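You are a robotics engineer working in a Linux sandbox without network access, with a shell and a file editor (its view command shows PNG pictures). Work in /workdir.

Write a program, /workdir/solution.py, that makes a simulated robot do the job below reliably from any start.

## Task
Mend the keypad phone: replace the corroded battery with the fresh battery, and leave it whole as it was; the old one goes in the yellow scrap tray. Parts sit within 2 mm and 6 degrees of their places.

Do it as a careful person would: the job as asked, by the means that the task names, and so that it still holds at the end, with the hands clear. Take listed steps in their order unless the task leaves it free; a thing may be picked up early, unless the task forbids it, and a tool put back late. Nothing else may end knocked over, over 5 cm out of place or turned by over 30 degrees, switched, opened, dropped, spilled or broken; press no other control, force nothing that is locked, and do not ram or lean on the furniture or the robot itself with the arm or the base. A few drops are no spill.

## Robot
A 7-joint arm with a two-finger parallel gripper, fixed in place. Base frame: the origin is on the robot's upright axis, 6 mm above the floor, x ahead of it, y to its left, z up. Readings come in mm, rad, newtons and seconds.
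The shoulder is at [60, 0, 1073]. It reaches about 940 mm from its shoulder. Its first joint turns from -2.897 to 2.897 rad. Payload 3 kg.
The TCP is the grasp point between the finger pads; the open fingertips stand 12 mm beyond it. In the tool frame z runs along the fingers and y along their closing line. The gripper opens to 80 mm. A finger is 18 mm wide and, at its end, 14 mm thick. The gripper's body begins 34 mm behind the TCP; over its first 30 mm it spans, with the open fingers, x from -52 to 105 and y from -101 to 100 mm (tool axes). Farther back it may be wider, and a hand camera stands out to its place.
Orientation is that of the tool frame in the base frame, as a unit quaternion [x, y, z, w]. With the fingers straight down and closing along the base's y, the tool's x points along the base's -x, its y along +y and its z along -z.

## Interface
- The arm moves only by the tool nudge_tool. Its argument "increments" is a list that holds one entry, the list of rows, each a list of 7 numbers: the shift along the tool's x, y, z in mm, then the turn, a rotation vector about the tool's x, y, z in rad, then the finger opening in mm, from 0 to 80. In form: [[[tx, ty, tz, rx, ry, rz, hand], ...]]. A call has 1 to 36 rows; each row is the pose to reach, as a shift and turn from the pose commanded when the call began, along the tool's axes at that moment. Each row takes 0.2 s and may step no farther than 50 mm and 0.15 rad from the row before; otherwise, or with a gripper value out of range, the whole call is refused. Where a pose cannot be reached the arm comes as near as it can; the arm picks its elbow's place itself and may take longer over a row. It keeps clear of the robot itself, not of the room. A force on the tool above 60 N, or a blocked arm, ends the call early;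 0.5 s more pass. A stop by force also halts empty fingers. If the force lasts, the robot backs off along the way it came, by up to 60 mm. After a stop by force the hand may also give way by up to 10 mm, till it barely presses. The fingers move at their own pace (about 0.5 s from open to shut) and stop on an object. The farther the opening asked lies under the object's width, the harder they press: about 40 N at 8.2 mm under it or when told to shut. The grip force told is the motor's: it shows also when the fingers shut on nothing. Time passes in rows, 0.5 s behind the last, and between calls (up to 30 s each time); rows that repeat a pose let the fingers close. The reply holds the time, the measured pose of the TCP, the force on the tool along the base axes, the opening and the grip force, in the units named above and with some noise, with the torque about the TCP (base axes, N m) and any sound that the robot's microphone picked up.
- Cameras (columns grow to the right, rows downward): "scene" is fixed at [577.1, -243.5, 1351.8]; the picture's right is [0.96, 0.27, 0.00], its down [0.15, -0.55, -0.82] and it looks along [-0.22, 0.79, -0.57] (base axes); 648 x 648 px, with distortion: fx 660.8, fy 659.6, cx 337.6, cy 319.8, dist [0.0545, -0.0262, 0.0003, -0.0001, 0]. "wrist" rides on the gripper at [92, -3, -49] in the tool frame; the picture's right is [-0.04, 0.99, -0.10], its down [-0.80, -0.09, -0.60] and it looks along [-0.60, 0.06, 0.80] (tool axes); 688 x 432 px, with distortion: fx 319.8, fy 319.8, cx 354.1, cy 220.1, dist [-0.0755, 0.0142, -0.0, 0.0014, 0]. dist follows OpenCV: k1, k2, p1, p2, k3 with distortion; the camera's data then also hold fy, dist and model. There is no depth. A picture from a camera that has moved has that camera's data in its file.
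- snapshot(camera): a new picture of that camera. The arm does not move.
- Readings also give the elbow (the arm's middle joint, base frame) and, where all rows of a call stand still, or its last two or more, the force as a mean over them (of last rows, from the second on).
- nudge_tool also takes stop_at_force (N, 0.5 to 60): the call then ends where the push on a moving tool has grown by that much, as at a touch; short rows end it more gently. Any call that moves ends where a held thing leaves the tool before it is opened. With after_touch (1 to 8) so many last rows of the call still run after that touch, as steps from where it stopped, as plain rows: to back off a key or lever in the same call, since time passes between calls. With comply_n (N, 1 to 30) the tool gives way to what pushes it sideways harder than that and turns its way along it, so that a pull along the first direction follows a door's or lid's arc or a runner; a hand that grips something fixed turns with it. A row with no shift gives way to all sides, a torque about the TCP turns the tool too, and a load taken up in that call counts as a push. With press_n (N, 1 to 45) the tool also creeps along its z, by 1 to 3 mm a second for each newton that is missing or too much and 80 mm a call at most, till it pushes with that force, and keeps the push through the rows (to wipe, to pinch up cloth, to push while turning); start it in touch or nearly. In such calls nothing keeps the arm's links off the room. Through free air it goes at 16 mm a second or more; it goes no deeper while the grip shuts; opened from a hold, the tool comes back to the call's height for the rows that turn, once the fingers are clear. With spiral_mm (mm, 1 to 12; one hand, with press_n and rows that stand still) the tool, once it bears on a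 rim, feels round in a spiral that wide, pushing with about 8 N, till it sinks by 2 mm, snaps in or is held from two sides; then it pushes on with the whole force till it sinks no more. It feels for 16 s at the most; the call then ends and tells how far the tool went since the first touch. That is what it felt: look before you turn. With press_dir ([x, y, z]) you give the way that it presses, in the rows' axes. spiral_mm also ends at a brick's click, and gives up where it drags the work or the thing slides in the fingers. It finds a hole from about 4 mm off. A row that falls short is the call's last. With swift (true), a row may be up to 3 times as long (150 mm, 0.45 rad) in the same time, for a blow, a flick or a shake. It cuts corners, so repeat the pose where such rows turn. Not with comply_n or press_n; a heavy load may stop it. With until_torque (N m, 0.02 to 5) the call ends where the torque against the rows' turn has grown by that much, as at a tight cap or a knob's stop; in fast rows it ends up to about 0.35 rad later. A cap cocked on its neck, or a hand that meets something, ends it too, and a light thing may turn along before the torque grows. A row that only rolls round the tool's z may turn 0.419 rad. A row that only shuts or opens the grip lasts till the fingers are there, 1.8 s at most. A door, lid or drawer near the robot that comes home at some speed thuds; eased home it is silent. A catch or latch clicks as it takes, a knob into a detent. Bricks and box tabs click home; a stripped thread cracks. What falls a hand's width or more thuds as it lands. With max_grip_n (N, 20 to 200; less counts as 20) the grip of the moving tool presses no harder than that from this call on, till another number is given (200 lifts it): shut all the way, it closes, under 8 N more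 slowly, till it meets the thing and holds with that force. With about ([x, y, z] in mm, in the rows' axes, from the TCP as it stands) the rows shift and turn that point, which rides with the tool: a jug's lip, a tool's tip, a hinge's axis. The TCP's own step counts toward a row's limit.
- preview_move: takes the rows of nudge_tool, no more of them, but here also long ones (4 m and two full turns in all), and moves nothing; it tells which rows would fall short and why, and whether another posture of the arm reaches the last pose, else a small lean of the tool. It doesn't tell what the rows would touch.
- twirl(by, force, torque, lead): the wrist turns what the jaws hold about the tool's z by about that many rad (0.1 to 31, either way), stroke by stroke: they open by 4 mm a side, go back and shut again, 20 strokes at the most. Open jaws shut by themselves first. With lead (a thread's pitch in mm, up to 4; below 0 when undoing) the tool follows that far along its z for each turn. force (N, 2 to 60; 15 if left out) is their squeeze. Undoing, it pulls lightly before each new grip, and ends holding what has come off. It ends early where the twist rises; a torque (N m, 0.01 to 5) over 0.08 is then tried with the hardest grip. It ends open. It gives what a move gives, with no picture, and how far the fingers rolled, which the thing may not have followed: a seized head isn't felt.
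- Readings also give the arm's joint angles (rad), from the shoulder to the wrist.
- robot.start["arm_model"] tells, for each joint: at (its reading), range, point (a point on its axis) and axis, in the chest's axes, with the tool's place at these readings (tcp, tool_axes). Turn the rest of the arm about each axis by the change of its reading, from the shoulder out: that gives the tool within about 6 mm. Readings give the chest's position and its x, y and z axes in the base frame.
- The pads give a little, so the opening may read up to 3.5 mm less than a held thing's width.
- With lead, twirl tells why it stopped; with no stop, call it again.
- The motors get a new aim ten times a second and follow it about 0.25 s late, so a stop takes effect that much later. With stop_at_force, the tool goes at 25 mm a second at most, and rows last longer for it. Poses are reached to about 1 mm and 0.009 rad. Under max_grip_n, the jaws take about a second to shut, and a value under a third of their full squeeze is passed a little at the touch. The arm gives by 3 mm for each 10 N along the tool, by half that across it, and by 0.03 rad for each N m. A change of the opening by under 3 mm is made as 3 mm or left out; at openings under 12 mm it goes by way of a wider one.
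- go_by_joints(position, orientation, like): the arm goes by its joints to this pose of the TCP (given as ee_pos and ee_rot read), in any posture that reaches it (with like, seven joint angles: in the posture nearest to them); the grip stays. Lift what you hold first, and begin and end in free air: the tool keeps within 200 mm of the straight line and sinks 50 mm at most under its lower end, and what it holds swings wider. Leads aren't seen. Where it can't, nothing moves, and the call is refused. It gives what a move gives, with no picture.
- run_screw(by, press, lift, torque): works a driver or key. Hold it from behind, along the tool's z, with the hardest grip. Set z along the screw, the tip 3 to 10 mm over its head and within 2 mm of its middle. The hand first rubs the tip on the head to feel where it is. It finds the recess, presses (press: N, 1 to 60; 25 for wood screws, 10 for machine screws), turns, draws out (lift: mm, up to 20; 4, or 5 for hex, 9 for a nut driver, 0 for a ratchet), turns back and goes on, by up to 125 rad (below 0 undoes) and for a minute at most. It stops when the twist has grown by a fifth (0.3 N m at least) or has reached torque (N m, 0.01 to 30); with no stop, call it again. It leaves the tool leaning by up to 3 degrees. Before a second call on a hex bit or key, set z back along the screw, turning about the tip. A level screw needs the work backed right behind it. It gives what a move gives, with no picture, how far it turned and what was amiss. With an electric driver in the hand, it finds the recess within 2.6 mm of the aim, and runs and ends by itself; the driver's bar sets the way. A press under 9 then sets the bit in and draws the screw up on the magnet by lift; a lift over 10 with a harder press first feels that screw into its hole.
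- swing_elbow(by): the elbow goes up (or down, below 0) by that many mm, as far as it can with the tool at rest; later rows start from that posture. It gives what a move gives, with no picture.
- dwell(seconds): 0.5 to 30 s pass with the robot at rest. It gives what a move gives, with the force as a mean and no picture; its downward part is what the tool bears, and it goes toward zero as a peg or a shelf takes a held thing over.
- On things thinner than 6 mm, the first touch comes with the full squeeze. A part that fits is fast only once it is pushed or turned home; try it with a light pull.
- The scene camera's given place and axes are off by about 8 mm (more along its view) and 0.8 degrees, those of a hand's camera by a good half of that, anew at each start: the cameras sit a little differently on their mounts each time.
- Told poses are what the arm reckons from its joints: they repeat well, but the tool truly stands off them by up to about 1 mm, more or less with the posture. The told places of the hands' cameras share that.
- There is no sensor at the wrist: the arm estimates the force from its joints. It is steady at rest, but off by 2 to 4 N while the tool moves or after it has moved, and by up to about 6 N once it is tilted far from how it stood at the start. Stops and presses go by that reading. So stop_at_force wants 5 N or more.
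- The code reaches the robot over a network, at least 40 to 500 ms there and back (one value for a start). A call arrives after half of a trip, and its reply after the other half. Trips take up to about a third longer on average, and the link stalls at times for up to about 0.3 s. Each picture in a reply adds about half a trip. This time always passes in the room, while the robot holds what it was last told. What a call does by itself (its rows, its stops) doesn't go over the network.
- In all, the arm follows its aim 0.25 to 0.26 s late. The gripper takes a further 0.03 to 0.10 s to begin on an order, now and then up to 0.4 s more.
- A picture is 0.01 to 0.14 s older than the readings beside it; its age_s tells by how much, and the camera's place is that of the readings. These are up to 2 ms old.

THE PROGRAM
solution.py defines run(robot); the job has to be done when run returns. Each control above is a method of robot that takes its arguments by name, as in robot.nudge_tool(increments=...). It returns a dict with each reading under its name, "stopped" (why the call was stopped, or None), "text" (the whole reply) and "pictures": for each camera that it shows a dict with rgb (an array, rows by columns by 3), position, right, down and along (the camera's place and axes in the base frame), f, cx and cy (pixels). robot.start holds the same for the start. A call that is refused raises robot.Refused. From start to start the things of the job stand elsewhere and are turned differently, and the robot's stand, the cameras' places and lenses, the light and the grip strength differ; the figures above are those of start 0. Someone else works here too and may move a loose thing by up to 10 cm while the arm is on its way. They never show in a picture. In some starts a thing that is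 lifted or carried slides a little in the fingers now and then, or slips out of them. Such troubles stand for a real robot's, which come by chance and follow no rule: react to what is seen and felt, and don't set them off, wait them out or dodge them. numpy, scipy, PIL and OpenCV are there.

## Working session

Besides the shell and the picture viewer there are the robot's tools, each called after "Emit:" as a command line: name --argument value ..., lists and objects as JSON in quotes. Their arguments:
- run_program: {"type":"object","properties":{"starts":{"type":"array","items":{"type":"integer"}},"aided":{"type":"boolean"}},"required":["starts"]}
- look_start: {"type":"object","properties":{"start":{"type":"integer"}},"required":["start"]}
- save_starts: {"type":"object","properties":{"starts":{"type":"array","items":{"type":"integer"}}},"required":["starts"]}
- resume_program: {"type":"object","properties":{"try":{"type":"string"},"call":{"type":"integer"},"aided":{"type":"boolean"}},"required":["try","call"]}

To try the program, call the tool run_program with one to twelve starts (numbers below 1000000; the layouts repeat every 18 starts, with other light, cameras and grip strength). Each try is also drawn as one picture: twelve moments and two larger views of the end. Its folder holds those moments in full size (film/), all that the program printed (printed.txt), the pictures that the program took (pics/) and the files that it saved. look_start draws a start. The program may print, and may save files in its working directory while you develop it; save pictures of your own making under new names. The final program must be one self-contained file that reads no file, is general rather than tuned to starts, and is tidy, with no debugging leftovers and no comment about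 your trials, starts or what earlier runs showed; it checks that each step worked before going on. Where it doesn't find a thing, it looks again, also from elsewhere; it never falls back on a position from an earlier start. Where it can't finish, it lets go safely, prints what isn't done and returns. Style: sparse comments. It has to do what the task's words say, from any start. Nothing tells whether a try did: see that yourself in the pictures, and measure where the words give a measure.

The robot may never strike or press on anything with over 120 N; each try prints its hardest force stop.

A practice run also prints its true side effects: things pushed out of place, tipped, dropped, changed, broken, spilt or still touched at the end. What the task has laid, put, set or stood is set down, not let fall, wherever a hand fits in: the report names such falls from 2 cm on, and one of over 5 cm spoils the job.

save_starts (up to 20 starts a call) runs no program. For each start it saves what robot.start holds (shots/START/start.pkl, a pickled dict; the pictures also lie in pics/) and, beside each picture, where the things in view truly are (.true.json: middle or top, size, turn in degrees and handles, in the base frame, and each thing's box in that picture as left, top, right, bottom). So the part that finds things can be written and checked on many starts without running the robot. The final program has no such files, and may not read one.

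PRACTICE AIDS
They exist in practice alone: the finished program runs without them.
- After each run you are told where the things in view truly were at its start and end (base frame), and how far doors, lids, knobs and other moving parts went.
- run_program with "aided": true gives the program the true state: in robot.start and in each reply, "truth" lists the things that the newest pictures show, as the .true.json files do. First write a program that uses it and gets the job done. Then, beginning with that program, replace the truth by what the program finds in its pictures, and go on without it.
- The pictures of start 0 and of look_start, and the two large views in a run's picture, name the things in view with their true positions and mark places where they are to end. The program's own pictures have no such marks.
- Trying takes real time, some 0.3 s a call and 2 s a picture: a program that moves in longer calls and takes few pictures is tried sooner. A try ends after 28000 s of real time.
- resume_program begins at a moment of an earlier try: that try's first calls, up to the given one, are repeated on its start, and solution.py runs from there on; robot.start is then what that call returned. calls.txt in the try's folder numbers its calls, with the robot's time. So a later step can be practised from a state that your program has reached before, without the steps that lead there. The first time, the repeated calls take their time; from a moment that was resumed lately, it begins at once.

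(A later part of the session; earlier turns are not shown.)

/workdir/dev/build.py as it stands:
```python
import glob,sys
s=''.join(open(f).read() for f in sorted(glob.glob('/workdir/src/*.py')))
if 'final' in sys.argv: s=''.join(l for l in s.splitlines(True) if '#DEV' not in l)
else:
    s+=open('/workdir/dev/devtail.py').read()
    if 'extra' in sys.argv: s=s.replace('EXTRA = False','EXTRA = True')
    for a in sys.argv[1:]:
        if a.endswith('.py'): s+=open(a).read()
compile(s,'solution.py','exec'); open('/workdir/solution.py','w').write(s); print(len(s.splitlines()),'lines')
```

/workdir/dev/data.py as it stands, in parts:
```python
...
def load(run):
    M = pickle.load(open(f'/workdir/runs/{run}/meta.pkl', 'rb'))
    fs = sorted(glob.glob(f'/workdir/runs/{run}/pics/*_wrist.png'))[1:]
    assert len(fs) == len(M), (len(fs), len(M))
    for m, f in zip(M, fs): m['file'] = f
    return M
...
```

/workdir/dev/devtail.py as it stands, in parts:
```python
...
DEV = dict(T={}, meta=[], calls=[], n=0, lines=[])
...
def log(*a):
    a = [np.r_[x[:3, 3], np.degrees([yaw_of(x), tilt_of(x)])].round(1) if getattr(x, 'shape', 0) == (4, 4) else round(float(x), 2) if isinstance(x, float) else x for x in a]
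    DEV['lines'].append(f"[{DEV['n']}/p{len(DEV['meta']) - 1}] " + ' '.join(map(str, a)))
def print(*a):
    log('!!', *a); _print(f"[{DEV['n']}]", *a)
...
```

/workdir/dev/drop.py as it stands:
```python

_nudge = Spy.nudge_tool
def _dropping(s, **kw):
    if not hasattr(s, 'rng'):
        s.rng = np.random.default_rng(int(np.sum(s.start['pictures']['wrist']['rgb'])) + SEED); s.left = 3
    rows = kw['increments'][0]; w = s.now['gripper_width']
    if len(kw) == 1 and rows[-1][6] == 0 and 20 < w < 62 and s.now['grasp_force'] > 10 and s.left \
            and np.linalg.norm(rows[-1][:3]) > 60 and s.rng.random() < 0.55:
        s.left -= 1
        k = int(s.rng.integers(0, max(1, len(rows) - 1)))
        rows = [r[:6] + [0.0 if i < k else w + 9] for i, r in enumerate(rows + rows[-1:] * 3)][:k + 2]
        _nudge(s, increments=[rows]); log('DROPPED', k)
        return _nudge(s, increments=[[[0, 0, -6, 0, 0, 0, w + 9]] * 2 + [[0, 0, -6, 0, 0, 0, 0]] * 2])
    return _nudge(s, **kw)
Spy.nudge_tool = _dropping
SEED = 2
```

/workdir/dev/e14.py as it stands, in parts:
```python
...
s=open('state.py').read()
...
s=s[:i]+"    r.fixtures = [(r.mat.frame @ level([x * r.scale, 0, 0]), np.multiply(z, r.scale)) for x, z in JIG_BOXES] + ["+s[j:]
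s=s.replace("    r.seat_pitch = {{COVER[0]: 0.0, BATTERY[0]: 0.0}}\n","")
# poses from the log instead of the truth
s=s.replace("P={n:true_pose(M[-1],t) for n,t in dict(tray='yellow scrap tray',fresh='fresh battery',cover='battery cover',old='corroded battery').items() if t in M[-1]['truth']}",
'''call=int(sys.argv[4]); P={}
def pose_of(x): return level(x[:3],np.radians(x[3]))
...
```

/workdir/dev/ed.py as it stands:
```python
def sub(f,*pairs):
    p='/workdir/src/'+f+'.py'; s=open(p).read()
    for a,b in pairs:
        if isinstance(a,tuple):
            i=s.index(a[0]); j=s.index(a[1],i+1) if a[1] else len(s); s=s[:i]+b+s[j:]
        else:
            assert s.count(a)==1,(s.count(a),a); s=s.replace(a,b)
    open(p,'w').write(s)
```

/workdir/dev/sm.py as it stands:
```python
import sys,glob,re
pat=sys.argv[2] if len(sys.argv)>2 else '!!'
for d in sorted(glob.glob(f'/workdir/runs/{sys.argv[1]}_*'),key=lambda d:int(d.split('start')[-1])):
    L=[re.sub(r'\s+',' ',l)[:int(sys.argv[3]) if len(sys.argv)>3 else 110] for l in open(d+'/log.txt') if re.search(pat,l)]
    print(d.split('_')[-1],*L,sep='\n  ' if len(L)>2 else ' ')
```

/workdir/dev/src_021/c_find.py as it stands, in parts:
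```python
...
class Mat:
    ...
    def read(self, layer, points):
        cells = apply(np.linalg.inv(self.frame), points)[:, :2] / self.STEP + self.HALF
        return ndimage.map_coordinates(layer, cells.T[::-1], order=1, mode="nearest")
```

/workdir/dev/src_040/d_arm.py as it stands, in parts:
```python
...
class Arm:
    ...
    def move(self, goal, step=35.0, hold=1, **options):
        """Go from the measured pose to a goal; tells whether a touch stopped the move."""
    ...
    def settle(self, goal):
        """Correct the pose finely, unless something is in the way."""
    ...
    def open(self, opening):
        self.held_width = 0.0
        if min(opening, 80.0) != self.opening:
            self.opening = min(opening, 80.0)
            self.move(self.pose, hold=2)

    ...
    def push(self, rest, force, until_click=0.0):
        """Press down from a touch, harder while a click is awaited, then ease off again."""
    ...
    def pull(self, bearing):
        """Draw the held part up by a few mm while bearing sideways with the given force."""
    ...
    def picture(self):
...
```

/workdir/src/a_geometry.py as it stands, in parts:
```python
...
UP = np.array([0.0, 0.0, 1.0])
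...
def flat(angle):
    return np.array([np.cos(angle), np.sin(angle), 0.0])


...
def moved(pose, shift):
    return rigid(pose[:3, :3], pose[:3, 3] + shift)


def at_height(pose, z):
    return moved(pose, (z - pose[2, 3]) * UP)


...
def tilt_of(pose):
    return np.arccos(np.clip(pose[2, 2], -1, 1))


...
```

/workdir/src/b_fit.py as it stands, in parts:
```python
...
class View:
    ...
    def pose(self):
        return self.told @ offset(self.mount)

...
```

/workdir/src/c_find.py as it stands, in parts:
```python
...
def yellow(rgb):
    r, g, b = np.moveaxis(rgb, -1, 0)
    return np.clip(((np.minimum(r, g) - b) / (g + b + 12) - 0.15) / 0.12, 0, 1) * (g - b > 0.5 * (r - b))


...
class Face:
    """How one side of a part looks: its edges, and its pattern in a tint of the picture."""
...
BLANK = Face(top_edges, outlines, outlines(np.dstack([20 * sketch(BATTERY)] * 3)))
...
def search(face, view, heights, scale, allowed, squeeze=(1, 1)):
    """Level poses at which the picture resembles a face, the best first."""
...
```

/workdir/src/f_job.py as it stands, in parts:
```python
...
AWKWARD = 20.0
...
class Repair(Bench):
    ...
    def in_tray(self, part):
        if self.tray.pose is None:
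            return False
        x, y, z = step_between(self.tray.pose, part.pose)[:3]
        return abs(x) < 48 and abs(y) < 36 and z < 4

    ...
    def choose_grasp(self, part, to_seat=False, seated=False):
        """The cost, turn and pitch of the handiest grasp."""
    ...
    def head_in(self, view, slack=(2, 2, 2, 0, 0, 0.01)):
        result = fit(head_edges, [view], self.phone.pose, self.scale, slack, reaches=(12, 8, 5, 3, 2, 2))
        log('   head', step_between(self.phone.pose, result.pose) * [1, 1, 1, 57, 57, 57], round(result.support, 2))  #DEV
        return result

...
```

```bash
cd /workdir/dev && python3 sm.py 043 'located (cor|scr)|grasp cor' 140 | grep -A22 'start1034' | cut -c1-150; python3 sm.py 043 'located (cor|scr)|grasp cor' 140 | grep -A22 'start1037' | cut -c1-150; grep -v 'cand\|match' ../runs/043_start1035/log.txt | sed -n 8,150p | cut -c1-120
```

```text
start1034
  [47/p15] located scrap tray [ 94.3 742.2 761.6 -10. 0. ] ('truth', [-1.7, 0.2, -7.4], -14.0, 0) 
  [47/p15] grasp corroded battery [180. 0.] 0.0 47.06 39.99 
  [68/p18] located scrap tray [ 94.6 743.7 761.7 170. 0. ] ('truth', [-1.4, 1.7, -7.3], -14.0, 0) 
  [74/p21] located corroded battery [255.6 717.2 777.1 -41.7 0. ] ('truth', [0.6, 0.2, -0.9], -42.0, 5) 
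  [74/p21] grasp corroded battery [180. 0.] 0.0 55.46 42.26 
  [74/p21] grasp corroded battery [180. 0.] 0.0 55.46 42.26 
  [86/p23] located scrap tray [ 94. 744.4 761.7 -10. 0. ] ('truth', [-2.0, 2.4, -7.3], -14.0, 0) 
  [92/p26] located corroded battery [252.9 716.4 776.6 -40.7 0. ] ('truth', [0.9, 0.4, 0.6], -41.0, 0) 
  [92/p26] grasp corroded battery [180. 0.] 0.0 56.88 41.75 
  [92/p26] grasp corroded battery [180. 0.] 0.0 56.88 41.75 
  [109/p29] located scrap tray [ 94.5 744.2 761.7 -10. 0. ] ('truth', [-1.5, 2.2, -7.3], -14.0, 0) 
  [125/p36] located corroded battery [115.9 723.2 753.6 -41.2 0. ] ('truth', [0.9, 0.2, 0.6], -41.0, 0) 
  [125/p36] grasp corroded battery [180. 0.] 20.0 69.97 18.74 
  [231/p55] located scrap tray [ 73.6 747.5 761.4 80. 0. ] ('truth', [-22.4, 5.5, -7.6], -14.0, 0) 
  [237/p58] located corroded battery [115.5 723.3 753.7 -41.3 0. ] ('truth', [0.5, 0.3, 0.7], -41.0, 0) 
  [237/p58] grasp corroded battery [-90. 0.] 1.5 69.93 19.18 
  [237/p58] grasp corroded battery [-90. 0.] 1.5 69.93 19.18 
  [245/p60] located scrap tray [ 76.6 746.3 761.4 70. 0. ] ('truth', [-19.4, 4.3, -7.6], -14.0, 0) 
  [251/p63] located corroded battery [115.8 723.5 753.5 -40.9 0. ] ('truth', [0.8, 0.5, 0.5], -41.0, 0) 
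  [251/p63] grasp corroded battery [90. 0.] 1.5 69.74 18.99 
  [259/p65] located scrap tray [ 78.5 749.7 761.4 70. 0. ] ('truth', [-17.5, 7.7, -7.6], -14.0, 0) 
  [267/p68] located corroded battery [115.8 723.6 753.6 -40.8 0. ] ('truth', [0.8, 0.6, 0.6], -41.0, 0) 
start1037
  [48/p15] located scrap tray [356.3 570.2 753.5 -30. 0. ] ('truth', [-1.7, 2.2, -8.5], -30.0, 0) 
  [48/p15] grasp corroded battery [180. 0.] 0.0 87.68 39.8 
  [66/p18] located scrap tray [357.1 568.4 753.4 -30. 0. ] ('truth', [-0.9, -0.6, -8.6], -30.0, 0) 
  [72/p21] located corroded battery [336.4 606.8 756.8 -30. 26.1] ('truth', [0.4, -0.2, -12.2], -30.0, 25) 
  [72/p21] grasp corroded battery [180. 15.] 20.65 129.84 18.05 
  [196/p44] located scrap tray [356.5 569.3 753.4 -30. 0. ] ('truth', [-1.5, 0.3, -8.6], -30.0, 0) 
  [202/p47] located corroded battery [336.1 607. 756.5 -29.9 24.9] ('truth', [0.1, -0.0, -12.5], -30.0, 25) 
  [202/p47] grasp corroded battery [180. 15.] 20.65 128.98 19.96 
[19/p8] grasp cover [180.   0.] 0.96 195.04 5.51
[21/p9]    head [ 0.36  0.1   0.05  0.    0.   -0.04] 0.72
[23/p9]    descent False -0.4
[28/p9] grip 46.2 47.4 36.3
[29/p9]    heard pop
[29/p9]    pull [ 1.09  0.13 -1.18] [ 0.1 -0.1  1.6] pop
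[30/p9]    pull [ 1.24  0.51 -1.98] [-0.1  0.1  3.3] None
[32/p10]    head [-0.27 -0.13  3.81  0.    0.   -0.07] 0.71
[43/p10]    heard snap
[43/p10] push [-0.94 -3.18 14.42] [-0.37  0.18  2.3 ] [-0.43 -1.33 -9.6 ]
[45/p10]    pull [ 2.51 -1.93  0.21] [0.  0.1 0. ] None
[46/p10]    pull [ 4.77 -6.42  1.33] [-0.1  0.1  0. ] None
[47/p10]    pull [ 6.99 -8.27  1.72] [0.  0.1 0. ] None
[48/p10]    pull [ 9.56 -5.35 -3.31] [0. 0. 0.] None
[49/p10]    pull [10.01 -7.3  -4.83] [0. 0. 0.] None
[50/p10]    heard pop, pop
[50/p10]    pull [ 8.01 -6.23  0.49] [-1.1  1.5  4.1] pop, pop
[52/p11]    head [-1.13  0.03  3.94  0.    0.    0.02] 0.59
[60/p11]    heard snap, snap
[62/p11] push [ 0.09 -3.22 16.27] [-0.21  0.83  2.5 ] [-0.95 -1.47 -7.76]
[64/p11]    pull [ 2.16 -1.5   0.31] [0. 0. 0.] None
[65/p11]    pull [ 4.24 -3.13  0.58] [-0.1  0.   0. ] None
[66/p11]    pull [ 6.05 -4.94  0.94] [-0.1  0.   0. ] None
[67/p11]    pull [ 6.63 -7.52  1.67] [-0.1  0.   0. ] None
[68/p11]    pull [  8.96 -11.69   2.74] [-0.1  0.   0. ] None
[69/p11]    pull [12.75 -9.57  1.68] [-0.1  0.   0. ] None
[70/p11]    pull [ 13.55 -10.54  -1.97] [-0.1  0.1  0. ] None
[71/p11]    pull [ 14.02 -12.47  -3.35] [-0.2  0.1  0. ] None
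[72/p11]    pull [16.53 -9.62 -8.42] [-0.2  0.1  0. ] None
[73/p11]    heard pop
[73/p11]    pull [ 14.8  -10.61  -8.77] [-0.6  0.6  1.4] pop
[74/p11]    pull [ 15.17 -11.49 -11.08] [-0.5  0.7  1.7] None
[75/p11]    pull [ 15.37 -10.71 -12.89] [-0.7  0.7  1.8] None
[76/p11]    pull [ 15.77  -9.87 -15.13] [-0.7  0.6  2.2] None
[77/p11]    pull [ 15.98 -10.93 -16.53] [-0.9  1.   2.8] None
[78/p11]    pull [ 16.   -10.21 -17.53] [-0.8  1.1  3.8] None
[80/p12]    head [-1.   -0.15  6.38  0.    0.   -0.01] 0.46
[87/p12] push [ 0.92 -1.14 14.15] [ 0.03 -0.13  1.5 ] [ 0.66 -1.08 -7.26]
[89/p12]    pull [ 0.11 -1.88 -0.15] [-0.2  0.3  0. ] None
[90/p12]    pull [-0.65 -2.19  0.51] [-1.6  1.7  0.1] None
[91/p12]    pull [ 0.82 -2.46 -0.12] [-3.1  3.1 -0.1] None
[92/p12]    pull [ 0.35 -0.11 -3.84] [-4.3  2.5  0. ] None
[93/p12]    pull [-0.14  0.27 -5.75] [-4.1  2.5  0.9] None
[94/p12]    pull [ 0.34  0.08 -5.84] [-4.1  2.6  2.5] None
[95/p12]    pull [-0.11 -0.88 -7.46] [-4.1  2.5  4.2] None
[97/p13]    head [ 0.61 -0.5   8.96  0.    0.   -0.09] 0.65
[105/p13]    heard snap
[106/p13] push [-2.02 -1.17 14.55] [-0.2  -0.23  1.7 ] [-1.63 -0.67 -7.26]
[109/p13] !! Trouble: the phone comes out of its jig.
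[110/p13] == take_off_cover 156.0
[117/p16] located cover [257.8 567.5 768.7 -39.9   0. ] ('truth', [-0.2, -0.5, -0.3], -40.0, 0) 
[117/p16] grasp cover [180.   0.] 0.96 195.09 5.52
[119/p17]    still there [ 0.02 -0.17  0.06 -0.    0.29 -0.03] 0.81
[121/p17]    descent False -0.76
[126/p17] grip 46.2 47.4 36.0
[127/p17]    pull [-0.01  0.04 -2.82] [0. 0. 0.] None
[128/p17]    pull [ 0.14  0.77 -8.51] [0.  0.1 0. ] None
[129/p17]    heard pop
[129/p17]    pull [-0.3  -0.77 -0.48] [-0.4 -0.6  4.7] pop
[131/p18]    head [ 0.25 -0.12  4.12  0.    0.   -0.03] 0.73
[137/p18]    heard snap
[138/p18] push [-1.02 -2.76 16.17] [ 0.58 -0.08  1.3 ] [-0.28 -1.22 -7.76]
[140/p18]    pull [ 1.97 -1.88  0.24] [0. 0. 0.] None
[141/p18]    pull [ 2.54 -4.41  0.97] [0. 0. 0.] None
[142/p18]    pull [ 6.55 -7.61  1.58] [0. 0. 0.] None
[143/p18]    pull [ 6.69 -7.67  1.57] [0. 0. 0.] None
[144/p18]    pull [ 8.87 -9.36  1.88] [0. 0. 0.] None
[145/p18]    pull [ 9.15 -8.44 -0.4 ] [0. 0. 0.] None
[146/p18]    pull [11.52 -5.77 -4.54] [-0.1  0.   0. ] None
[147/p18]    heard pop, pop
[147/p18]    pull [ 8.67 -7.51 -0.71] [-1.7  1.2  3.9] pop, pop
[149/p19]    head [-0.81 -0.13  3.13  0.    0.   -0.06] 0.64
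[157/p19]    heard snap, snap
[159/p19] push [-0.15 -2.29 15.31] [1.13 0.1  2.  ] [ 0.12 -1.29 -7.05]
[161/p19]    pull [ 2.   -1.48  0.16] [0. 0. 0.] None
[162/p19]    pull [ 4.26 -5.77  1.41] [0. 0. 0.] None
[163/p19]    pull [ 6.34 -7.38  1.65] [0. 0. 0.] None
[164/p19]    pull [ 8.6  -9.07  1.97] [0. 0. 0.] None
[165/p19]    pull [ 10.71 -10.74   2.29] [0. 0. 0.] None
[166/p19]    pull [ 10.86 -13.57   3.15] [0.  0.1 0. ] None
[167/p19]    pull [ 14.97 -10.14  -0.24] [-0.1  0.   0. ] None
[168/p19]    pull [ 15.82 -11.09  -3.79] [0. 0. 0.] None
[169/p19]    pull [16.22 -9.98 -6.14] [-0.1  0.1  0. ] None
[170/p19]    heard pop
[170/p19]    pull [ 13.27 -12.42  -5.87] [-0.4  0.7  1.8] pop
[171/p19]    pull [ 13.26 -10.5   -7.2 ] [-0.5  0.6  1.9] None
[172/p19]    pull [ 15.43 -10.16 -10.63] [-0.7  0.5  2.3] None
[173/p19]    pull [ 15.62 -11.84 -12.06] [-1.   0.3  3.1] None
[175/p20]    head [ 2.98 -0.31  2.32  0.    0.    0.04] 0.0
[181/p20]    heard snap
[182/p20] push [-0.02 -1.6  16.47] [-0.27 -0.16  1.7 ] [-0.46 -0.52 -7.11]
[184/p20]    pull [ 2.38 -0.63 -1.92] [0. 0. 0.] None
[185/p20]    pull [ 2.59 -3.38 -1.1 ] [0. 0. 0.] None
[186/p20]    pull [ 4.91 -7.72  0.04] [0. 0. 0.] None
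[187/p20]    pull [ 8.69 -8.23 -0.22] [0. 0. 0.] None
[188/p20]    pull [  9.06 -11.2    0.65] [0. 0. 0.] None
[189/p20]    pull [ 11.16 -12.87   0.92] [0.  0.1 0. ] None
[190/p20]    pull [ 13.58 -13.56  -1.01] [0.  0.1 0. ] None
[191/p20]    pull [ 17.79 -12.5   -5.26] [-0.1  0.1  0. ] None
[192/p20]    pull [ 18.57 -14.02  -7.21] [-0.1  0.1  0. ] None
[193/p20]    heard pop
[193/p20]    pull [ 17.02 -14.89  -7.26] [-0.6  0.9  1.7] pop
[194/p20]    pull [ 18.99 -13.05  -9.71] [-0.7  0.8  2. ] None
[195/p20]    pull [ 19.79 -16.2  -12.72] [-0.6  0.8  2.4] None
[196/p20]    pull [ 20.09 -15.47 -14.85] [-0.7  0.8  2.7] None
[197/p20]    pull [ 19.1  -15.73 -14.81] [-1.3  1.2  4.5] None
[199/p21]    head [-1.34 -0.27  7.37  0.    0.    0.01] 0.45
[209/p21] push [-0.79 -2.67 14.59] [0.41 0.34 1.69] [-0.55 -2.06 -9.6 ]
[212/p21] !! Trouble: the phone comes out of its jig.
[213/p21] == take_off_cover 296.6
[220/p24] located cover [257.6 567.3 770.  -40.2   0. ] ('truth', [-0.4, -0.7, 0.0], -40.0, 0) 
[220/p24] grasp cover [180.   0.] 0.92 195.56 6.5
[222/p25]    still there [-0.03  0.15 -0.32  0.04  0.17 -0.07] 0.81
[224/p25]    descent False 0.23
[229/p25] grip 46.2 47.4 37.0
[230/p25]    pull [ 0.7   0.97 -1.27] [0.1 0.  0.8] None
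[231/p25]    pull [-1.18 -1.94 -0.89] [-0.1  0.1  2.8] None
[232/p25]    pull [-0.07 -2.04 -1.23] [-0.2  0.   4.5] None
[234/p26]    head [-0.16 -0.61  5.74  0.    0.   -0.09] 0.69
[243/p26]    heard snap
[245/p26] push [ 0.3  -3.45 15.35] [0.14 0.01 1.2 ] [ 0.1  -1.54 -8.98]
[247/p26]    pull [ 0.23 -2.79  0.73] [0.  0.1 0. ] None
[248/p26]    pull [ 2.4  -4.46  1.02] [0.  0.1 0. ] None
[249/p26]    pull [ 4.56 -6.1   1.33] [0.  0.1 0. ] None
[250/p26]    pull [ 6.77 -7.83  1.64] [0.  0.1 0. ] None
[251/p26]    pull [ 8.89 -9.47  2.  ] [0.  0.1 0. ] None
[252/p26]    heard pop
[252/p26]    pull [10.19 -7.56 -0.52] [-0.6  0.3  1.6] pop
[253/p26]    pull [ 9.35 -7.7  -2.39] [-0.6  0.3  1.6] None
[254/p26]    pull [ 9.69 -9.57 -3.78] [-0.7  0.4  1.8] None
[255/p26]    heard pop
[255/p26]    pull [ 7.75 -8.18  0.6 ] [-2.2  1.3  6.5] pop
[257/p27]    head [-0.36 -0.23  0.99  0.    0.    0.04] 1.0
[259/p27] DROPPED 0
[260/p27] !! Trouble: the part slipped out of the fingers.
[261/p27] == take_off_cover 364.1
[268/p30] located cover [251.3 561.9 771.7 -41.1  11.2] ('truth', [-0.7, -1.1, -5.3], -41.0, 11) 
[268/p30] grasp cover [180.   0.] 0.0 233.49 32.53
[270/p31]    still there [ 0.3  -0.01 -0.29 -0.3   0.01  0.06] 0.86
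[272/p31]    descent False 0.61
[277/p31] grip 46.2 47.4 36.8
[279/p31] DROPPED 2
[280/p31] !! Trouble: the part slipped out of the fingers.
```

```bash
cd /workdir/dev && python3 - <<'EOF'
from lib import *
M=load('043_start1035')
for k in (9,10,11,12,13,14,18,19,20,21,22,26,27,28):
    t=M[k]['truth']; print(k,*[(t[n]['centre'],t[n]['foot_top_z'],t[n]['tilt']) for n in ('red keypad phone','battery cover')])
print(M[11]['truth']['red keypad phone'])
EOF
sed -n '/^\[44\]/,/^\[63\]/p' ../runs/043_start1035/moves.txt | cut -c1-170; python3 data.py 3 0.7 043_start1035:9,10,11,12,19,27; grep -l 'pop, pop' ../runs/0[234]*/log.txt | head -20
```

```text
9 ([270.0, 558.0, 762.0], [755.0, 769.0], 0) ([258.0, 568.0, 765.0], [762.0, 769.0], 0)
10 ([270.0, 558.0, 766.0], [759.0, 773.0], 0) ([258.0, 568.0, 769.0], [766.0, 773.0], 0)
11 ([269.0, 558.0, 764.0], [755.0, 773.0], 2) ([257.0, 569.0, 770.0], [766.0, 774.0], 0)
12 ([269.0, 559.0, 766.0], [757.0, 776.0], 2) ([258.0, 568.0, 769.0], [764.0, 774.0], 2)
13 ([270.0, 558.0, 770.0], [763.0, 778.0], 1) ([259.0, 567.0, 774.0], [770.0, 778.0], 1)
14 ([270.0, 558.0, 762.0], [755.0, 769.0], 0) ([258.0, 568.0, 765.0], [762.0, 769.0], 0)
18 ([270.0, 558.0, 766.0], [759.0, 773.0], 0) ([259.0, 567.0, 769.0], [766.0, 773.0], 0)
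19 ([269.0, 558.0, 764.0], [755.0, 772.0], 1) ([257.0, 569.0, 769.0], [765.0, 773.0], 0)
20 ([261.0, 565.0, 770.0], [761.0, 779.0], 2) ([249.0, 575.0, 774.0], [769.0, 779.0], 2)
21 ([269.0, 559.0, 767.0], [757.0, 777.0], 3) ([258.0, 568.0, 769.0], [764.0, 775.0], 3)
22 ([269.0, 558.0, 763.0], [756.0, 770.0], 0) ([258.0, 568.0, 767.0], [763.0, 770.0], 0)
26 ([269.0, 558.0, 768.0], [760.0, 775.0], 0) ([258.0, 567.0, 771.0], [767.0, 775.0], 0)
27 ([270.0, 558.0, 763.0], [756.0, 770.0], 0) ([253.0, 570.0, 772.0], [768.0, 775.0], 0)
28 ([270.0, 558.0, 763.0], [756.0, 770.0], 0) ([252.0, 563.0, 768.0], [759.0, 777.0], 11)
{'name': 'red keypad phone', 'centre': [269.0, 558.0, 764.0], 'size': [111.0, 47.0, 14.0], 'yaw': -40.0, 'tilt': 2, 'foot_top_z': [755.0, 773.0]}
[44] t64.5 n3 [-0.879, -1.121, -7.301, -0.0, -0.0, -0.0, 0.0] {} -> [258.1, 567.5, 775.1] F [-1.4, 0.7, 0.9] w 46.2 g 35.9  
[45] t65.9 n3 [-1.5, -0.008, -0.001, 0.0, -0.0, 0.0, 0.0] {} -> [258.1, 567.6, 775.1] F [1.11, -1.23, 1.11] w 46.2 g 35.6  
[46] t67.5 n3 [-1.5, -0.023, -0.001, 0.0, -0.0, -0.0, 0.0] {} -> [258.0, 567.6, 775.1] F [3.37, -5.72, 2.23] w 46.2 g 35.8  
[47] t69.0 n3 [-1.454, 0.368, -0.003, -0.0, 0.0, 0.0, 0.0] {} -> [258.1, 567.6, 775.1] F [5.59, -7.57, 2.62] w 46.2 g 35.6  
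[48] t70.4 n3 [-0.847, 0.363, -1.502, -0.0, 0.0, -0.0, 0.0] {} -> [258.1, 567.5, 775.1] F [8.16, -4.65, -2.41] w 46.2 g 35.7  
[49] t71.9 n3 [-0.833, -0.401, -1.503, 0.0, -0.0, 0.0, 0.0] {} -> [258.1, 567.5, 775.1] F [8.61, -6.6, -3.93] w 46.2 g 36.1  
[50] t73.3 n3 [-0.416, -0.135, -1.502, 0.0, 0.0, 0.0, 0.0] {} -> [257.0, 569.0, 779.2] F [6.61, -5.53, 1.39] w 46.2 g 35.9 pop, pop 
[51] t74.7 n3 [2.244, 0.323, 0.022, 0.002, -0.007, -0.007, 0.0] {} -> [257.0, 568.4, 779.8] F [4.69, -2.74, 0.95] w 46.2 g 36.1  
[53] t76.4 n2 [1.86, -0.111, 1.797, -0.007, 0.005, -0.0, 0.0] {} -> [257.6, 568.1, 777.8] F [2.1, -0.2, 0.5] w 46.2 g 36.0  
[54] t77.6 n2 [1.204, 0.033, -0.196, 0.006, -0.0, -0.003, 0.0] {} -> [257.4, 567.6, 777.7] F [2.3, 0.4, 1.2] w 46.2 g 35.9  
[55] t78.8 n2 [1.038, -0.474, -0.297, -0.008, 0.003, 0.004, 0.0] {} -> [257.5, 567.9, 778.8] F [1.0, 0.3, -0.1] w 46.2 g 36.2  
[56] t80.0 n2 [1.15, -0.184, 0.802, 0.006, -0.0, 0.004, 0.0] {} -> [258.6, 567.0, 777.7] F [-1.0, 1.3, 1.3] w 46.2 g 36.5  
[57] t81.4 n3 [-0.292, -0.162, 2.698, -0.002, -0.006, -0.004, 0.0] {'stop_at_force': 8} -> [258.9, 567.9, 777.4] F [-2.1, -0.3, 5.1] w 46.2 g 36.0  
[58] t82.8 n3 [-0.015, 0.079, 1.6, -0.0, 0.0, -0.0, 0.0] {} -> [258.8, 568.1, 777.2] F [-2.7, -1.98, 9.38] w 46.2 g 35.9  
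[59] t84.2 n3 [0.058, 0.492, 1.6, -0.0, 0.0, -0.0, 0.0] {} -> [258.7, 568.0, 777.1] F [-1.36, 0.47, 10.42] w 46.2 g 36.0  
[60] t85.5 n3 [0.004, 0.002, 1.6, 0.0, -0.0, -0.0, 0.0] {} -> [258.3, 567.4, 774.9] F [-3.19, -2.73, 12.22] w 46.2 g 35.6 snap, snap 
[61] t87.0 n3 [0.084, 0.714, 1.6, -0.0, 0.0, -0.0, 0.0] {} -> [258.3, 567.4, 774.9] F [-2.33, -2.04, 13.63] w 46.2 g 35.6  
[62] t88.6 n3 [0.107, 0.453, 1.363, -0.0, 0.0, 0.0, 0.0] {} -> [258.2, 567.4, 774.9] F [-0.95, -2.72, 17.56] w 46.2 g 35.2  
[63] t89.9 n3 [-0.44, -0.915, -5.262, -0.0, 0.0, 0.0, 0.0] {} -> [258.3, 567.4, 774.9] F [-1.3, -2.2, 7.7] w 46.2 g 35.9  
../runs/021_start1/log.txt
../runs/034_start1015/log.txt
../runs/043_start1035/log.txt
```

View /workdir/pics/m.png

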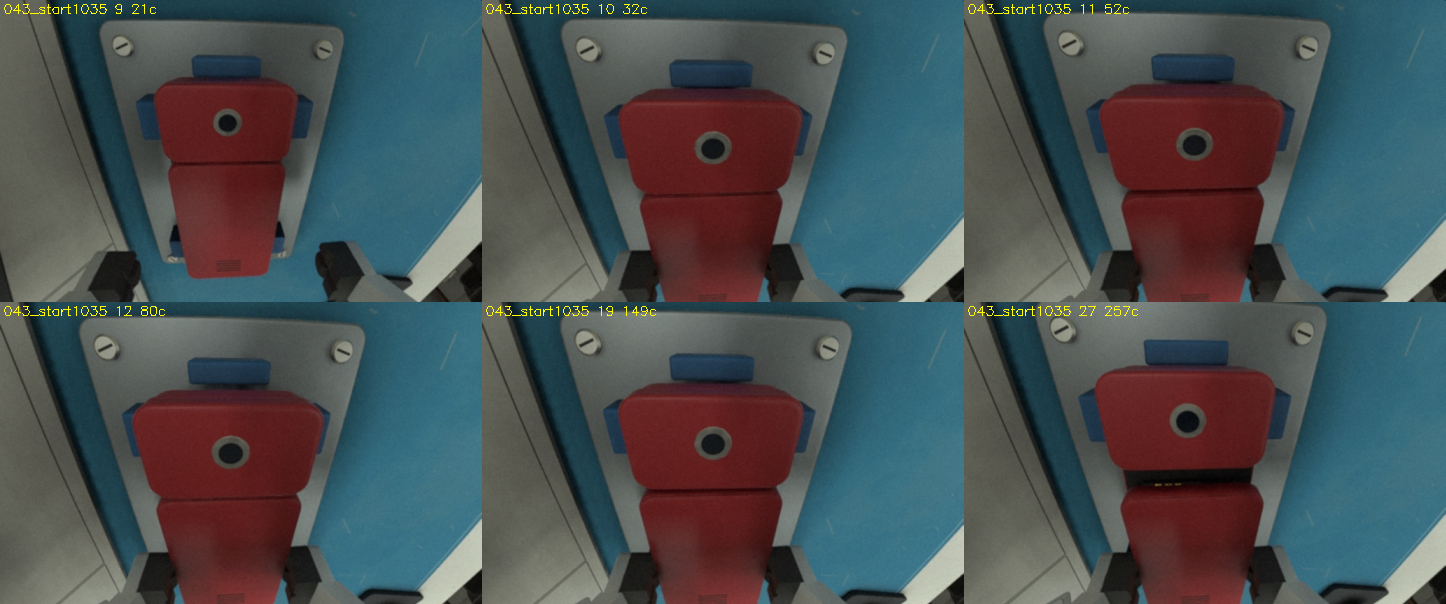

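```bash
cd /workdir/dev && cat > t_unseat.py <<'EOF'
import glob,re,sys,numpy as np
n=0; first=[]
for d in sorted(glob.glob('/workdir/runs/'+sys.argv[1]+'_*')):
    try: L=open(d+'/log.txt').read().splitlines()
    except: continue
    part=None; out={}; cur=None
    for l in L:
        m=re.search(r'\] grasp (\w+)',l)
        if m: part=m[1]
        if '   pull ' in l:
            x=[float(t) for t in re.findall(r'-?\d+\.\d*',l)]
            if cur is None: cur=[0,0,'']
            cur[2]+=''.join([f'P{cur[1]:.0f}']*l.count('pop'))
            cur[0]=max(cur[0],np.hypot(*x[:2])); cur[1]=max(cur[1],-x[2])
        elif '   head ' in l and cur:
            x=[float(t) for t in re.findall(r'-?\d+\.\d*',l)]
            out.setdefault(part,[]).append(f'L{cur[0]:.0f}V{cur[1]:.0f}{cur[2]}h{x[2]:.0f}'); cur=None
    if out:
        n+=1
        if any(len(v)>1 for v in out.values()): print(d.split('/')[-1],*[k[:3]+': '+' '.join(v) for k,v in out.items()])
        else: first.append('/'.join(v[0][2:-2] for v in out.values()))
print(n,*first)
EOF
python3 t_unseat.py '0[234]?' | cut -c1-1400
```

```text
021_start1 cov: L1V1P0h4 L13V8P8P8h3 L19V6P6h1 cor: L1V1h-1
021_start10 cov: L2V3P3h-0 L1V0h-0 cor: L1V2h-1
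021_start16 cov: L2V2P2h-0 L2V3h0 L2V3h-0 L2V1h0 L1V1h-0 L2V1h-0 L1V2h-0 L1V0h-0 L1V1h-0
021_start2 cov: L2V1P1h-0 L2V1h-0 L1V1h-0 L2V1h0 L2V0h0 L1V1h0 L1V3h-0 L1V2h0 L2V1h-0 cor: L1V1h-0
022_start1 cov: L0V2P2h4 L14V5P2P5h-0 L18V6h0 cor: L0V0h-0
023_start19 cov: L2V2P2h4 L13V7P3P7h1 cor: L1V1h-0
024_start37 cov: L1V2P0h4 L14V8P8h0 cor: L1V4h0
031_start42 cov: L1V1P0h-0 L2V1h0 L0V2h0 cor: L0V2h-0
031_start44 cov: L2V2P2h5 L12V7P7h0 cor: L2V1h-0
033_start1000 cov: L1V3P3h-0 cor: L1V2h-0 L1V1h0
033_start1002 cov: L1V2P2h4 L13V5P5h-0 L0V1h-0 cor: L1V4h0
033_start1006 cov: L1V6P6h-0 L1V1h0 cor: L1V1h-0 fre: L1V2h-0
034_start1009 cov: L2V1P0h0 cor: L1V2P0h4 L13V8h-0
034_start1010 cov: L2V2P2h4 L14V11P7h-4 L3V1h7 L21V8P6P8h1 cor: L1V0h4 L12V4h-1
034_start1015 cov: L1V2P2h4 L13V4P4P4h5 cor: L18V5h-0 L2V2h0
034_start1017 cov: L1V5P5h5 L12V6P6h0 cor: L2V3h-0
041_start1023 cov: L2V2P2h4 L11V6P0h1 cor: L0V0h4 L14V7h-0
042_start1027 cov: L1V1P0h4 L12V6P6h-0 cor: L1V1h-0
043_start1030 cov: L1V1P0h5 L13V4P4h-0 cor: L1V2h-0
043_start1033 cov: L1V3P3h4 L13V5P5h-0 cor: L1V1h0
043_start1035 cov: L1V2P0h4 L12V5P5P5h4 L19V18P8h6 L3V7h9 L1V9P9h4 L13V5P5P5h3 L20V12P6h2 L26V15P7h7 L2V1h6 L14V4P0P4h1 cor: L2V2h4 L13V5h-1
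121 V3P3/V2 V5P5h/V2h V2P2h/V2h V2P0h/V2h V5P5h/V7h V1h/V2h V2P2h/V2h V0P0h/V2h V2P0h/V2h V1/V2 V0P0h/V1 V2P2/V1h V1P0h/V2h V4P4/V2 V2P2/V2h V2P2h/V2h V3P0h/V0h V5P5/V1 V3P3/V6h V2P2h/V1h V6P6h/V1h V2P2h/V2h V2P2h/V1 V3P3h/V2h V0h/V2h V2P2/V2h V1h/V2 V3P3h/V3 V0P0h/V0 V3P3h/V2h V5P5h/V2 V2P2/V1h V2P2/V1 V4P4/V2 V2P2h/V2h V3P2 V2P2h/V2 V5P5/V3 V2P2h/V5h V2P2/V2 V4P4h/V1h V3P3h/V2h V2/V2 V2h V2P2h/V2h V0P0/V2 V3P3h/V0h V6P6h/V2h V3P0/V2h V1/V2h V1P0/V1 V2h/V1h V3P3/V2 V0h/V3 V0/V2 V2P2/V2h V0P0h/V1 V4P4h/V2h V1P0h/V2h V0P0/V2h V1/V3h V1P0h/V2h V2P2h/V9h V5P5/V0h V2P2/V2h V3P3h/V3h V4P4h/V2 V2P2h/V6 V3P3h/V3 V2P2h/V2h V5P5/V7h V3P3h/V3 V4P4h/V7h V4P0h/V2h V2P2h/V7h V3P3/V6h V7P7/V2h V0P0/V2h V1h/V2h V0h/V2h V0P0/V2h V1P0h/V2 V1h/V2h V1P0h/V7h V0P0/V5 V2P0h/V2 V3P3h/V2h V3P3/V2 V2h/V4h V3P3/V1h V1P0h/V4h V2P2h/V2 V4P4h/V1 V0h/V1 V2P2/V2h V5P5h/V2h V2P2/V5h/V2h V1P0/V3h V0P0h/V1 V2P2h/V3
```

```bash
cd /workdir/dev && cat > e.py <<'EOF'
from ed import sub
sub('c_find',
('def light(rgb):','''def yellow_dish(rgb):
    return ndimage.binary_fill_holes(yellow(rgb) > 0.5).astype(np.float32)


def light(rgb):'''))
sub('e_bench',('Face(None, yellow, ','Face(None, yellow_dish, '),('(0.78 if face is BLANK else 0.65)','(0.72 if face is BLANK else 0.65)'))
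EOF
python3 e.py; cat > extra.txt <<'EOF'
arm = r.arm; arm.opening = 0.0; home, rest = arm.pose, arm.force
    for bx, by in ((0, 15), (0, -15), (0, 25), (0, -25), (15, 0), (-10, 0), (-15, 0), (0, 35), (21, 0), (-21, 0)):
        log('TRIAL', bx, by)
        with suppress(Trouble): arm.pull(r.phone.pose[:3, :2] @ [bx, by])
        arm.move(at_height(home, max(arm.pose[2, 3], home[2, 3] + 4)), hold=2); r.head_in(arm.picture(), (1, 1, 4, 0, 0, 0.01))
        for _ in range(2): arm.settle(moved(home, 4.5 * UP))
        r.head_in(arm.picture(), (1, 1, 4, 0, 0, 0.01))
        log('TRUTH', [(DEV['T'][n]['foot_top_z'], DEV['T'][n]['centre']) for n in ('red keypad phone', 'battery cover')], arm.force - rest)
        arm.move(home, step=1.5, stop_at_force=8); arm.push(rest, 25); arm.settle(home)
    return
EOF
python3 state.py 043_start1035 0 "$(cat extra.txt)" 44
```

```text
1665 lines
```

Emit:
resume_program --try "043_start1035" --call 44 --aided true

```text
start 1035: the program ran to its end; ended at 494 s after 328 calls; force stops 0; side effects: bc cover is still touched; picture: runs/044_start1035/film.png
truly, at the start (base frame, mm): fresh battery middle [41.0, 552.0, 754.0], turned 107.0 degrees; red keypad phone middle [270.0, 558.0, 762.0], turned -40.0 degrees; battery cover middle [258.0, 568.0, 765.0], turned -40.0 degrees; scrap top [432.0, 403.0, 741.0], turned -44.0 degrees; battery rest middle [39.0, 557.0, 744.0], turned -58.0 degrees; leaflet middle [394.0, 668.0, 870.0], turned -42.0 degrees
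truly, at the end (base frame, mm): fresh battery middle [41.0, 552.0, 754.0], turned 107.0 degrees; red keypad phone middle [269.0, 558.0, 764.0], turned -40.0 degrees; battery cover middle [258.0, 568.0, 767.0], turned -40.0 degrees; scrap top [432.0, 403.0, 741.0], turned -44.0 degrees; leaflet middle [394.0, 668.0, 870.0], turned -42.0 degrees; battery rest middle [39.0, 557.0, 744.0], turned -58.0 degrees; yellow scrap tray middle [432.0, 403.0, 750.0], turned -44.0 degrees; eye cup middle [481.0, 236.0, 745.0], turned -29.0 degrees
calls 327 pics 20 cpu 1
```

```bash
cd /workdir/dev && cat > pl.py <<'EOF'
import glob,re,sys
for d in sorted(glob.glob('/workdir/runs/'+sys.argv[1]+'_*')):
  for l in open(d+'/log.txt'):
    x=[float(t) for t in re.findall(r'-?\d+\.\d*',l)]
    if 'TRIAL' in l: print('\n'+l.strip(),end=': ')
    elif '   pull' in l:
        if x[2]<-1.5 or 'pop' in l: print(f'L{(x[0]**2+x[1]**2)**.5:.0f}V{-x[2]:.0f}z{x[5]:.1f}'+'P'*l.count('pop'),end=' ')
    elif '   head' in l: print(f'h{x[2]:.1f}/{x[-1]}',end=' ')
    elif 'TRUTH' in l: print(re.sub(r'\.0|,','',l.strip().split('TRUTH')[1]),end=' ')
    elif 'snap' in l or '!!' in l: print(l.split(']')[1].strip(),end=' ')
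EOF
python3 pl.py 044
```

```text
[0/p-1] TRIAL 0 15: L13V3z0.0 L13V3z1.4P L10V5z2.0 L4V1z8.1P h1.0/0.76 h1.1/0.73  [([756 770] [270 558 763]) ([766 774] [259 567 770])] [-0.73  0.63 -0.19] heard snap, snap 
[33/p1] TRIAL 0 -15: L6V2z0.0 L9V2z0.0 L13V4z0.0 L14V6z0.0 L16V10z0.3P L15V12z2.0 L15V13z2.2 L16V15z2.4 L5V9z6.9 h6.4/0.7 h4.7/0.72  [([760 774] [269 558 767]) ([767 774] [257 568 770])] [ 0.47 -0.47 -0.69] heard snap 
[67/p3] TRIAL 0 25: L21V4z0.0 L24V5z-0.1 L18V5z3.5PP h2.1/0.58 h1.1/0.71  [([756 770] [269 558 763]) ([765 773] [258 567 769])] [0.97 0.63 0.41] heard snap, snap 
[99/p5] TRIAL 0 -25: L6V2z0.0 L11V3z0.0 L15V5z0.0 L16V5z0.0 L22V7z0.0 L20V7z1.2P L23V10z1.7 L24V13z2.9 L23V15z3.2 h0.0/0.0 h4.3/0.73  [([759 774] [269 558 766]) ([766 774] [258 568 770])] [-03 -07 -0.49] heard snap 
[129/p7] TRIAL 15 0: L13V3z0.0 L14V4z1.9P L14V5z2.0 L14V7z2.6 L15V8z3.6 h7.3/0.63 h4.6/0.72  [([759 774] [270 558 767]) ([766 774] [258 568 770])] [ 0.27  1.13 -0.79] heard snap 
[159/p9] TRIAL -10 0: L2V2z0.1 L7V3z0.1 L7V6z0.1 L9V9z0.1 L10V7z2.0P L7V10z2.5 L4V7z7.2 h7.0/0.7 h4.2/0.72  [([759 773] [270 558 766]) ([766 773] [258 568 770])] [ 0.67  0.73 -0.19] heard snap 
[182/p11] TRIAL -15 0: L11V3z0.0 L11V5z0.0 L13V9z0.0 L12V2z4.3PP h3.8/0.55 h0.9/0.74  [([756 770] [270 558 763]) ([766 774] [258 567 770])] [ 0.77  1.33 -0.49] heard snap, snap 
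[216/p13] TRIAL 0 35: L32V3z0.0 L30V0z1.2P L30V2z1.3 L32V5z1.6 L32V7z1.9 L34V8z3.1 h2.5/0.73 h4.3/0.65  [([759 774] [270 558 766]) ([766 774] [258 568 770])] [ 0.17 -0.17 -0.49] heard snap 
[252/p15] TRIAL 21 0: L10V2z0.0 L13V2z0.1 L19V5z0.1 L21V6z0.2 L19V7z1.9P L20V8z2.3 L20V11z2.8 L17V9z5.2P h1.2/0.52 h1.1/0.73  [([756 770] [270 558 763]) ([765 773] [258 568 769])] [ 0.87 -07  0.71] heard snap, snap 
[288/p17] TRIAL -21 0: L19V6z0.0 L18V8z0.0 L17V10z1.9P L19V12z2.1 L19V14z2.4 L18V16z2.4 L20V16z3.6 h0.0/0.0 h8.7/0.41  [([757 778] [269 559 768]) ([764 776] [258 568 770])] [11.27 -47  1.51] 
```

```bash
cd /workdir/dev && cat > e.py <<'EOF'
from ed import sub
sub('d_arm',
('def pull(self, bearing):','def pull(self, height, bearing):'),
('Draw the held part up by a few mm while','Draw the held part up while'),
('start[2, 3] + 3:','start[2, 3] + height:'),
('for k in range(30):','for k in range(40):'),
('building = k < 6 and','building = k < 12 and'),
)
EOF
python3 e.py; cat > extra.txt <<'EOF'
arm = r.arm; arm.opening = 0.0; home, rest = arm.pose, arm.force
    for bx, by in ((0, 22), (0, -22), (0, 30), (0, -30), (0, 38), (0, -38), (0, 26), (0, -26), (0, 34), (0, -34)):
        log('TRIAL', bx, by)
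        with suppress(Trouble): arm.pull(4.2, r.phone.pose[:3, :2] @ [bx, by])
        arm.move(at_height(home, max(arm.pose[2, 3], home[2, 3] + 4)), hold=2); r.head_in(arm.picture(), (1, 1, 4, 0, 0, 0.01))
        for _ in range(3): arm.settle(moved(home, 4.5 * UP))
        r.head_in(arm.picture(), (1, 1, 4, 0, 0, 0.01))
        log('TRUTH', [(DEV['T'][n]['foot_top_z'], DEV['T'][n]['centre']) for n in ('red keypad phone', 'battery cover')], arm.force - rest)
        arm.move(home, step=1.5, stop_at_force=8); arm.push(rest, 25); arm.settle(home)
    return
EOF
python3 state.py 043_start1035 0 "$(cat extra.txt)" 44
```

```text
1665 lines
```

Emit:
resume_program --try "043_start1035" --call 44 --aided true

```text
start 1035: the program ran to its end; ended at 578 s after 390 calls; force stops 0; side effects: bc cover is still touched; picture: runs/045_start1035/film.png
truly, at the start (base frame, mm): fresh battery middle [41.0, 552.0, 754.0], turned 107.0 degrees; red keypad phone middle [270.0, 558.0, 762.0], turned -40.0 degrees; battery cover middle [258.0, 568.0, 765.0], turned -40.0 degrees; scrap top [432.0, 403.0, 741.0], turned -44.0 degrees; battery rest middle [39.0, 557.0, 744.0], turned -58.0 degrees; leaflet middle [394.0, 668.0, 870.0], turned -42.0 degrees
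truly, at the end (base frame, mm): fresh battery middle [41.0, 552.0, 754.0], turned 107.0 degrees; red keypad phone middle [270.0, 558.0, 762.0], turned -40.0 degrees; battery cover middle [258.0, 568.0, 765.0], turned -40.0 degrees; scrap top [432.0, 403.0, 741.0], turned -44.0 degrees; leaflet middle [394.0, 668.0, 870.0], turned -42.0 degrees; battery rest middle [39.0, 557.0, 744.0], turned -58.0 degrees; yellow scrap tray middle [432.0, 403.0, 750.0], turned -44.0 degrees; eye cup middle [481.0, 236.0, 745.0], turned -29.0 degrees
calls 389 pics 20 cpu 2
```

```bash
cd /workdir/dev && python3 pl.py 045
```

```text
[0/p-1] TRIAL 0 22: L16V0z3.3PP h2.0/0.43 h1.4/0.75  [([756 770] [270 558 763]) ([766 774] [258 568 770])] [-0.33 -0.97  0.41] heard snap, snap 
[26/p1] TRIAL 0 -22: L8V2z0.0 L13V4z0.0 L17V5z0.0 L19V6z0.0 L21V9z0.4P L23V12z1.1 L24V15z1.2 L23V17z1.4 L21V17z2.3 L21V20z2.8 L2V8z7.5 h7.8/0.69 h4.9/0.71  [([759 774] [270 558 767]) ([766 774] [258 567 770])] [ 1.27  0.63 -1.19] heard snap 
[63/p3] TRIAL 0 30: L28V2z-0.1 L27V4z-0.1 L28V8z-0.1 L20V4z4.5PP h2.7/0.47 h1.0/0.75  [([756 770] [270 558 763]) ([766 774] [258 568 770])] [ 17 -0.87  01] heard snap, snap 
[101/p5] TRIAL 0 -30: L7V2z0.0 L13V4z0.0 L17V5z0.0 L22V6z0.0 L26V8z0.0 L29V13z0.1P L30V15z0.2 L10V4z5.0 h4.4/0.61 h4.4/0.73  [([759 774] [269 557 767]) ([766 774] [257 567 770])] [ 1.67  0.53 -0.79] heard snap 
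[136/p7] TRIAL 0 38: L35V5z-0.4 L35V7z-0.4 L19V2z7.0PP h1.4/0.77 h1.1/0.72  [([756 770] [270 558 763]) ([766 773] [258 568 770])] [ 0.67  0.43 -09] heard snap, snap 
[177/p9] TRIAL 0 -38: L6V2z-0.1 L11V3z-0.2 L17V5z-0.2 L19V5z-0.2 L23V7z-0.2 L29V9z-0.2 L32V9z-0.2 L34V10z-0.2 L33V11z0.9P L39V16z1.5 L38V16z1.6 L35V17z3.6 L35V16z5.5 h0.0/0.0 h3.2/0.4  [([756 773] [270 558 765]) ([763 773] [258 568 768])] [-2.73 -57  21] 
[218/p11] TRIAL 0 26: L22V3z-0.1 L25V4z0.0 L25V6z0.0 L23V10z0.1 L22V12z0.1 L22V16z0.3 L24V17z0.4 L23V19z0.5 L12V14z8.7P h1.1/0.89 h1.1/0.72  [([756 770] [270 558 763]) ([763 774] [259 568 768])] [-0.13  0.53  4.11] heard snap heard snap 
[265/p13] TRIAL 0 -26: L13V3z0.0 L18V5z0.0 L19V5z0.0 L24V6z-0.1 L27V12z-0.1 L26V13z-0.1 L26V15z1.6P L27V17z1.8 L27V19z2.0 L27V21z2.2 L28V23z2.7 L25V21z4.7 h2.5/0.67 h1.1/0.66  [([755 775] [270 558 765]) ([763 775] [258 567 769])] [-3.13  0.63  0.91] heard snap 
[304/p15] TRIAL 0 34: L31V3z-0.4 L30V6z-0.4 L32V9z-0.4 L31V11z-0.4 L30V15z-0.4 L33V17z-0.4 L24V16z4.2PP L23V16z5.8 h2.4/0.34 h1.1/0.73  [([756 771] [270 558 763]) ([764 772] [259 567 768])] [-10.53  10.13   1.61] heard snap, snap 
[346/p17] TRIAL 0 -34: L9V3z0.0 L14V2z0.0 L16V3z-0.1 L20V4z-0.1 L27V8z-0.2 L29V9z-0.2 L31V9z-0.2 L29V9z0.8P L31V10z0.9 L32V12z1.0 L33V14z1.2 L35V18z1.8 L35V19z3.2 L34V19z4.8 h0.0/0.0 h1.7/0.49  [([756 773] [270 558 764]) ([763 773] [259 567 768])] [-17.93   83   0.11] heard snap 
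```

```bash
cd /workdir/dev && python3 - <<'EOF'
import glob,re,collections
C=collections.defaultdict(list)
for d in sorted(glob.glob('/workdir/runs/0[234]*')):
    try: s=open(d+'/log.txt').read()
    except: continue
    if 'is mended' not in s: continue
    C[' '.join(w[0] for l in s.splitlines() if 'heard' in l for w in re.findall('pop|snap',l))].append(d.split('/')[-1])
for k,v in C.items(): print(k,len(v),v[:5])
H=collections.Counter()
for d in sorted(glob.glob('/workdir/runs/0[234]*')):
    try: H.update(w.strip() for l in open(d+'/log.txt') if 'heard' in l for w in l.split('heard')[1].split(','))
    except: pass
print(H)
EOF
grep 'heard\|push\|==' ../runs/043_start1035/log.txt | tail -16 | cut -c1-130
```

```text
p s 77 ['021_start10', '021_start14', '021_start17', '021_start3', '021_start4']
p s p p s s 3 ['022_start1', '023_start19', '034_start1015']
p s p s 7 ['024_start33', '024_start37', '031_start44', '033_start1002', '034_start1017']
p p s s 1 ['034_start1009']
p p s s p s p p s s 1 ['034_start1010']
p s p p s s p s p s p p s s p s p s p p s s 1 ['043_start1035']
Counter({'pop': 181, 'snap': 157})
[343/p44]    heard snap
[345/p44] push [-0.86 -4.46 16.55] [-0.33 -0.53  1.77] [-0.84 -1.22 -9.46]
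[366/p46] == scrap_old_battery 540.6
[375/p50] == fit_fresh_battery 551.5
[394/p54] == fit_fresh_battery 593.5
[422/p60] push [-2.41 -3.   11.08] [ 0.01 -0.14  0.1 ] [-0.36 -0.16 -4.79]
[423/p60]    pushed [ 0.37 -0.16 -0.33  0.35  0.02  0.25] [-1.1  1.2  0. ]
[425/p60] == fit_fresh_battery 638.9
[432/p63] == close_phone 647.3
[454/p67] == close_phone 684.9
[486/p73]    heard snap
[487/p73] push [-1.16 -3.77 17.94] [ 0.06 -0.21  1.5 ] [-0.16 -0.69 -8.  ]
[488/p73]    pushed [ 0.06 -0.11  0.11 -0.3  -0.34  0.1 ] [1.3 0.2 3.6]
[490/p73] == close_phone 737.0
[497/p76] == scrap_old_battery 745.2
[505/p80] == stand_back 757.2
```

```bash
cd /workdir/dev && cat > e.py <<'EOF'
from ed import sub
sub('d_arm',
('def pull(self, height, bearing):','def pull(self, bearing):'),
('Draw the held part up while','Draw the held part up by a few mm while'),
('start[2, 3] + height:','start[2, 3] + 3:'),
('''                self.clicked = sound == "snap"
''','''                self.open_catches = max(0, self.open_catches + (1 if sound == "pop" else -1))
                self.clicked = self.open_catches == 0
'''),
('        self.clicked = False\n','        self.open_catches = 0\n        self.clicked = False\n'),
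('building = k < 12 and','building = k < 10 and'),
)
sub('f_job',
('MAT_SPOTS = ','BEARINGS = [(0, 0), (-15, 0), (0, 24), (-15, 0), (0, 30), (21, 0)]\nMAT_SPOTS = '),
('''jam it against its jig's end."""''','''jam it sideways in its jig."""'''),
('''        for bearing in (0, 15, 21, 28):
            arm.pull(-bearing * self.phone.pose[:3, 0])
            arm.move(at_height(home, max(arm.pose[2, 3], home[2, 3] + 4)), hold=2)
''','''        for along, across in BEARINGS:
            arm.pull(along * self.phone.pose[:3, 0] + across * flat(self.outward))
            arm.move(at_height(home, max(arm.pose[2, 3], home[2, 3] + 4)), hold=2)
            for _ in range(3 if along or across else 0):
                arm.settle(moved(home, 4.5 * UP))
'''),
('arm.push(rest, 15)','arm.push(rest, 20)'),
('''            propped = tilt_of(old.pose) > 0.2
            graspable = not self.failed_turns and self.choose_grasp(old)[0] < AWKWARD
            if self.in_tray(old) and not (propped and graspable):
                return True
''','''            lay_flat = tilt_of(old.pose) > 0.2 and not self.failed_turns and self.choose_grasp(old)[0] < np.inf
            if self.in_tray(old) and not lay_flat:
                return True
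'''),
)
EOF
python3 e.py; python3 build.py drop.py
```

```text
1661 lines
```

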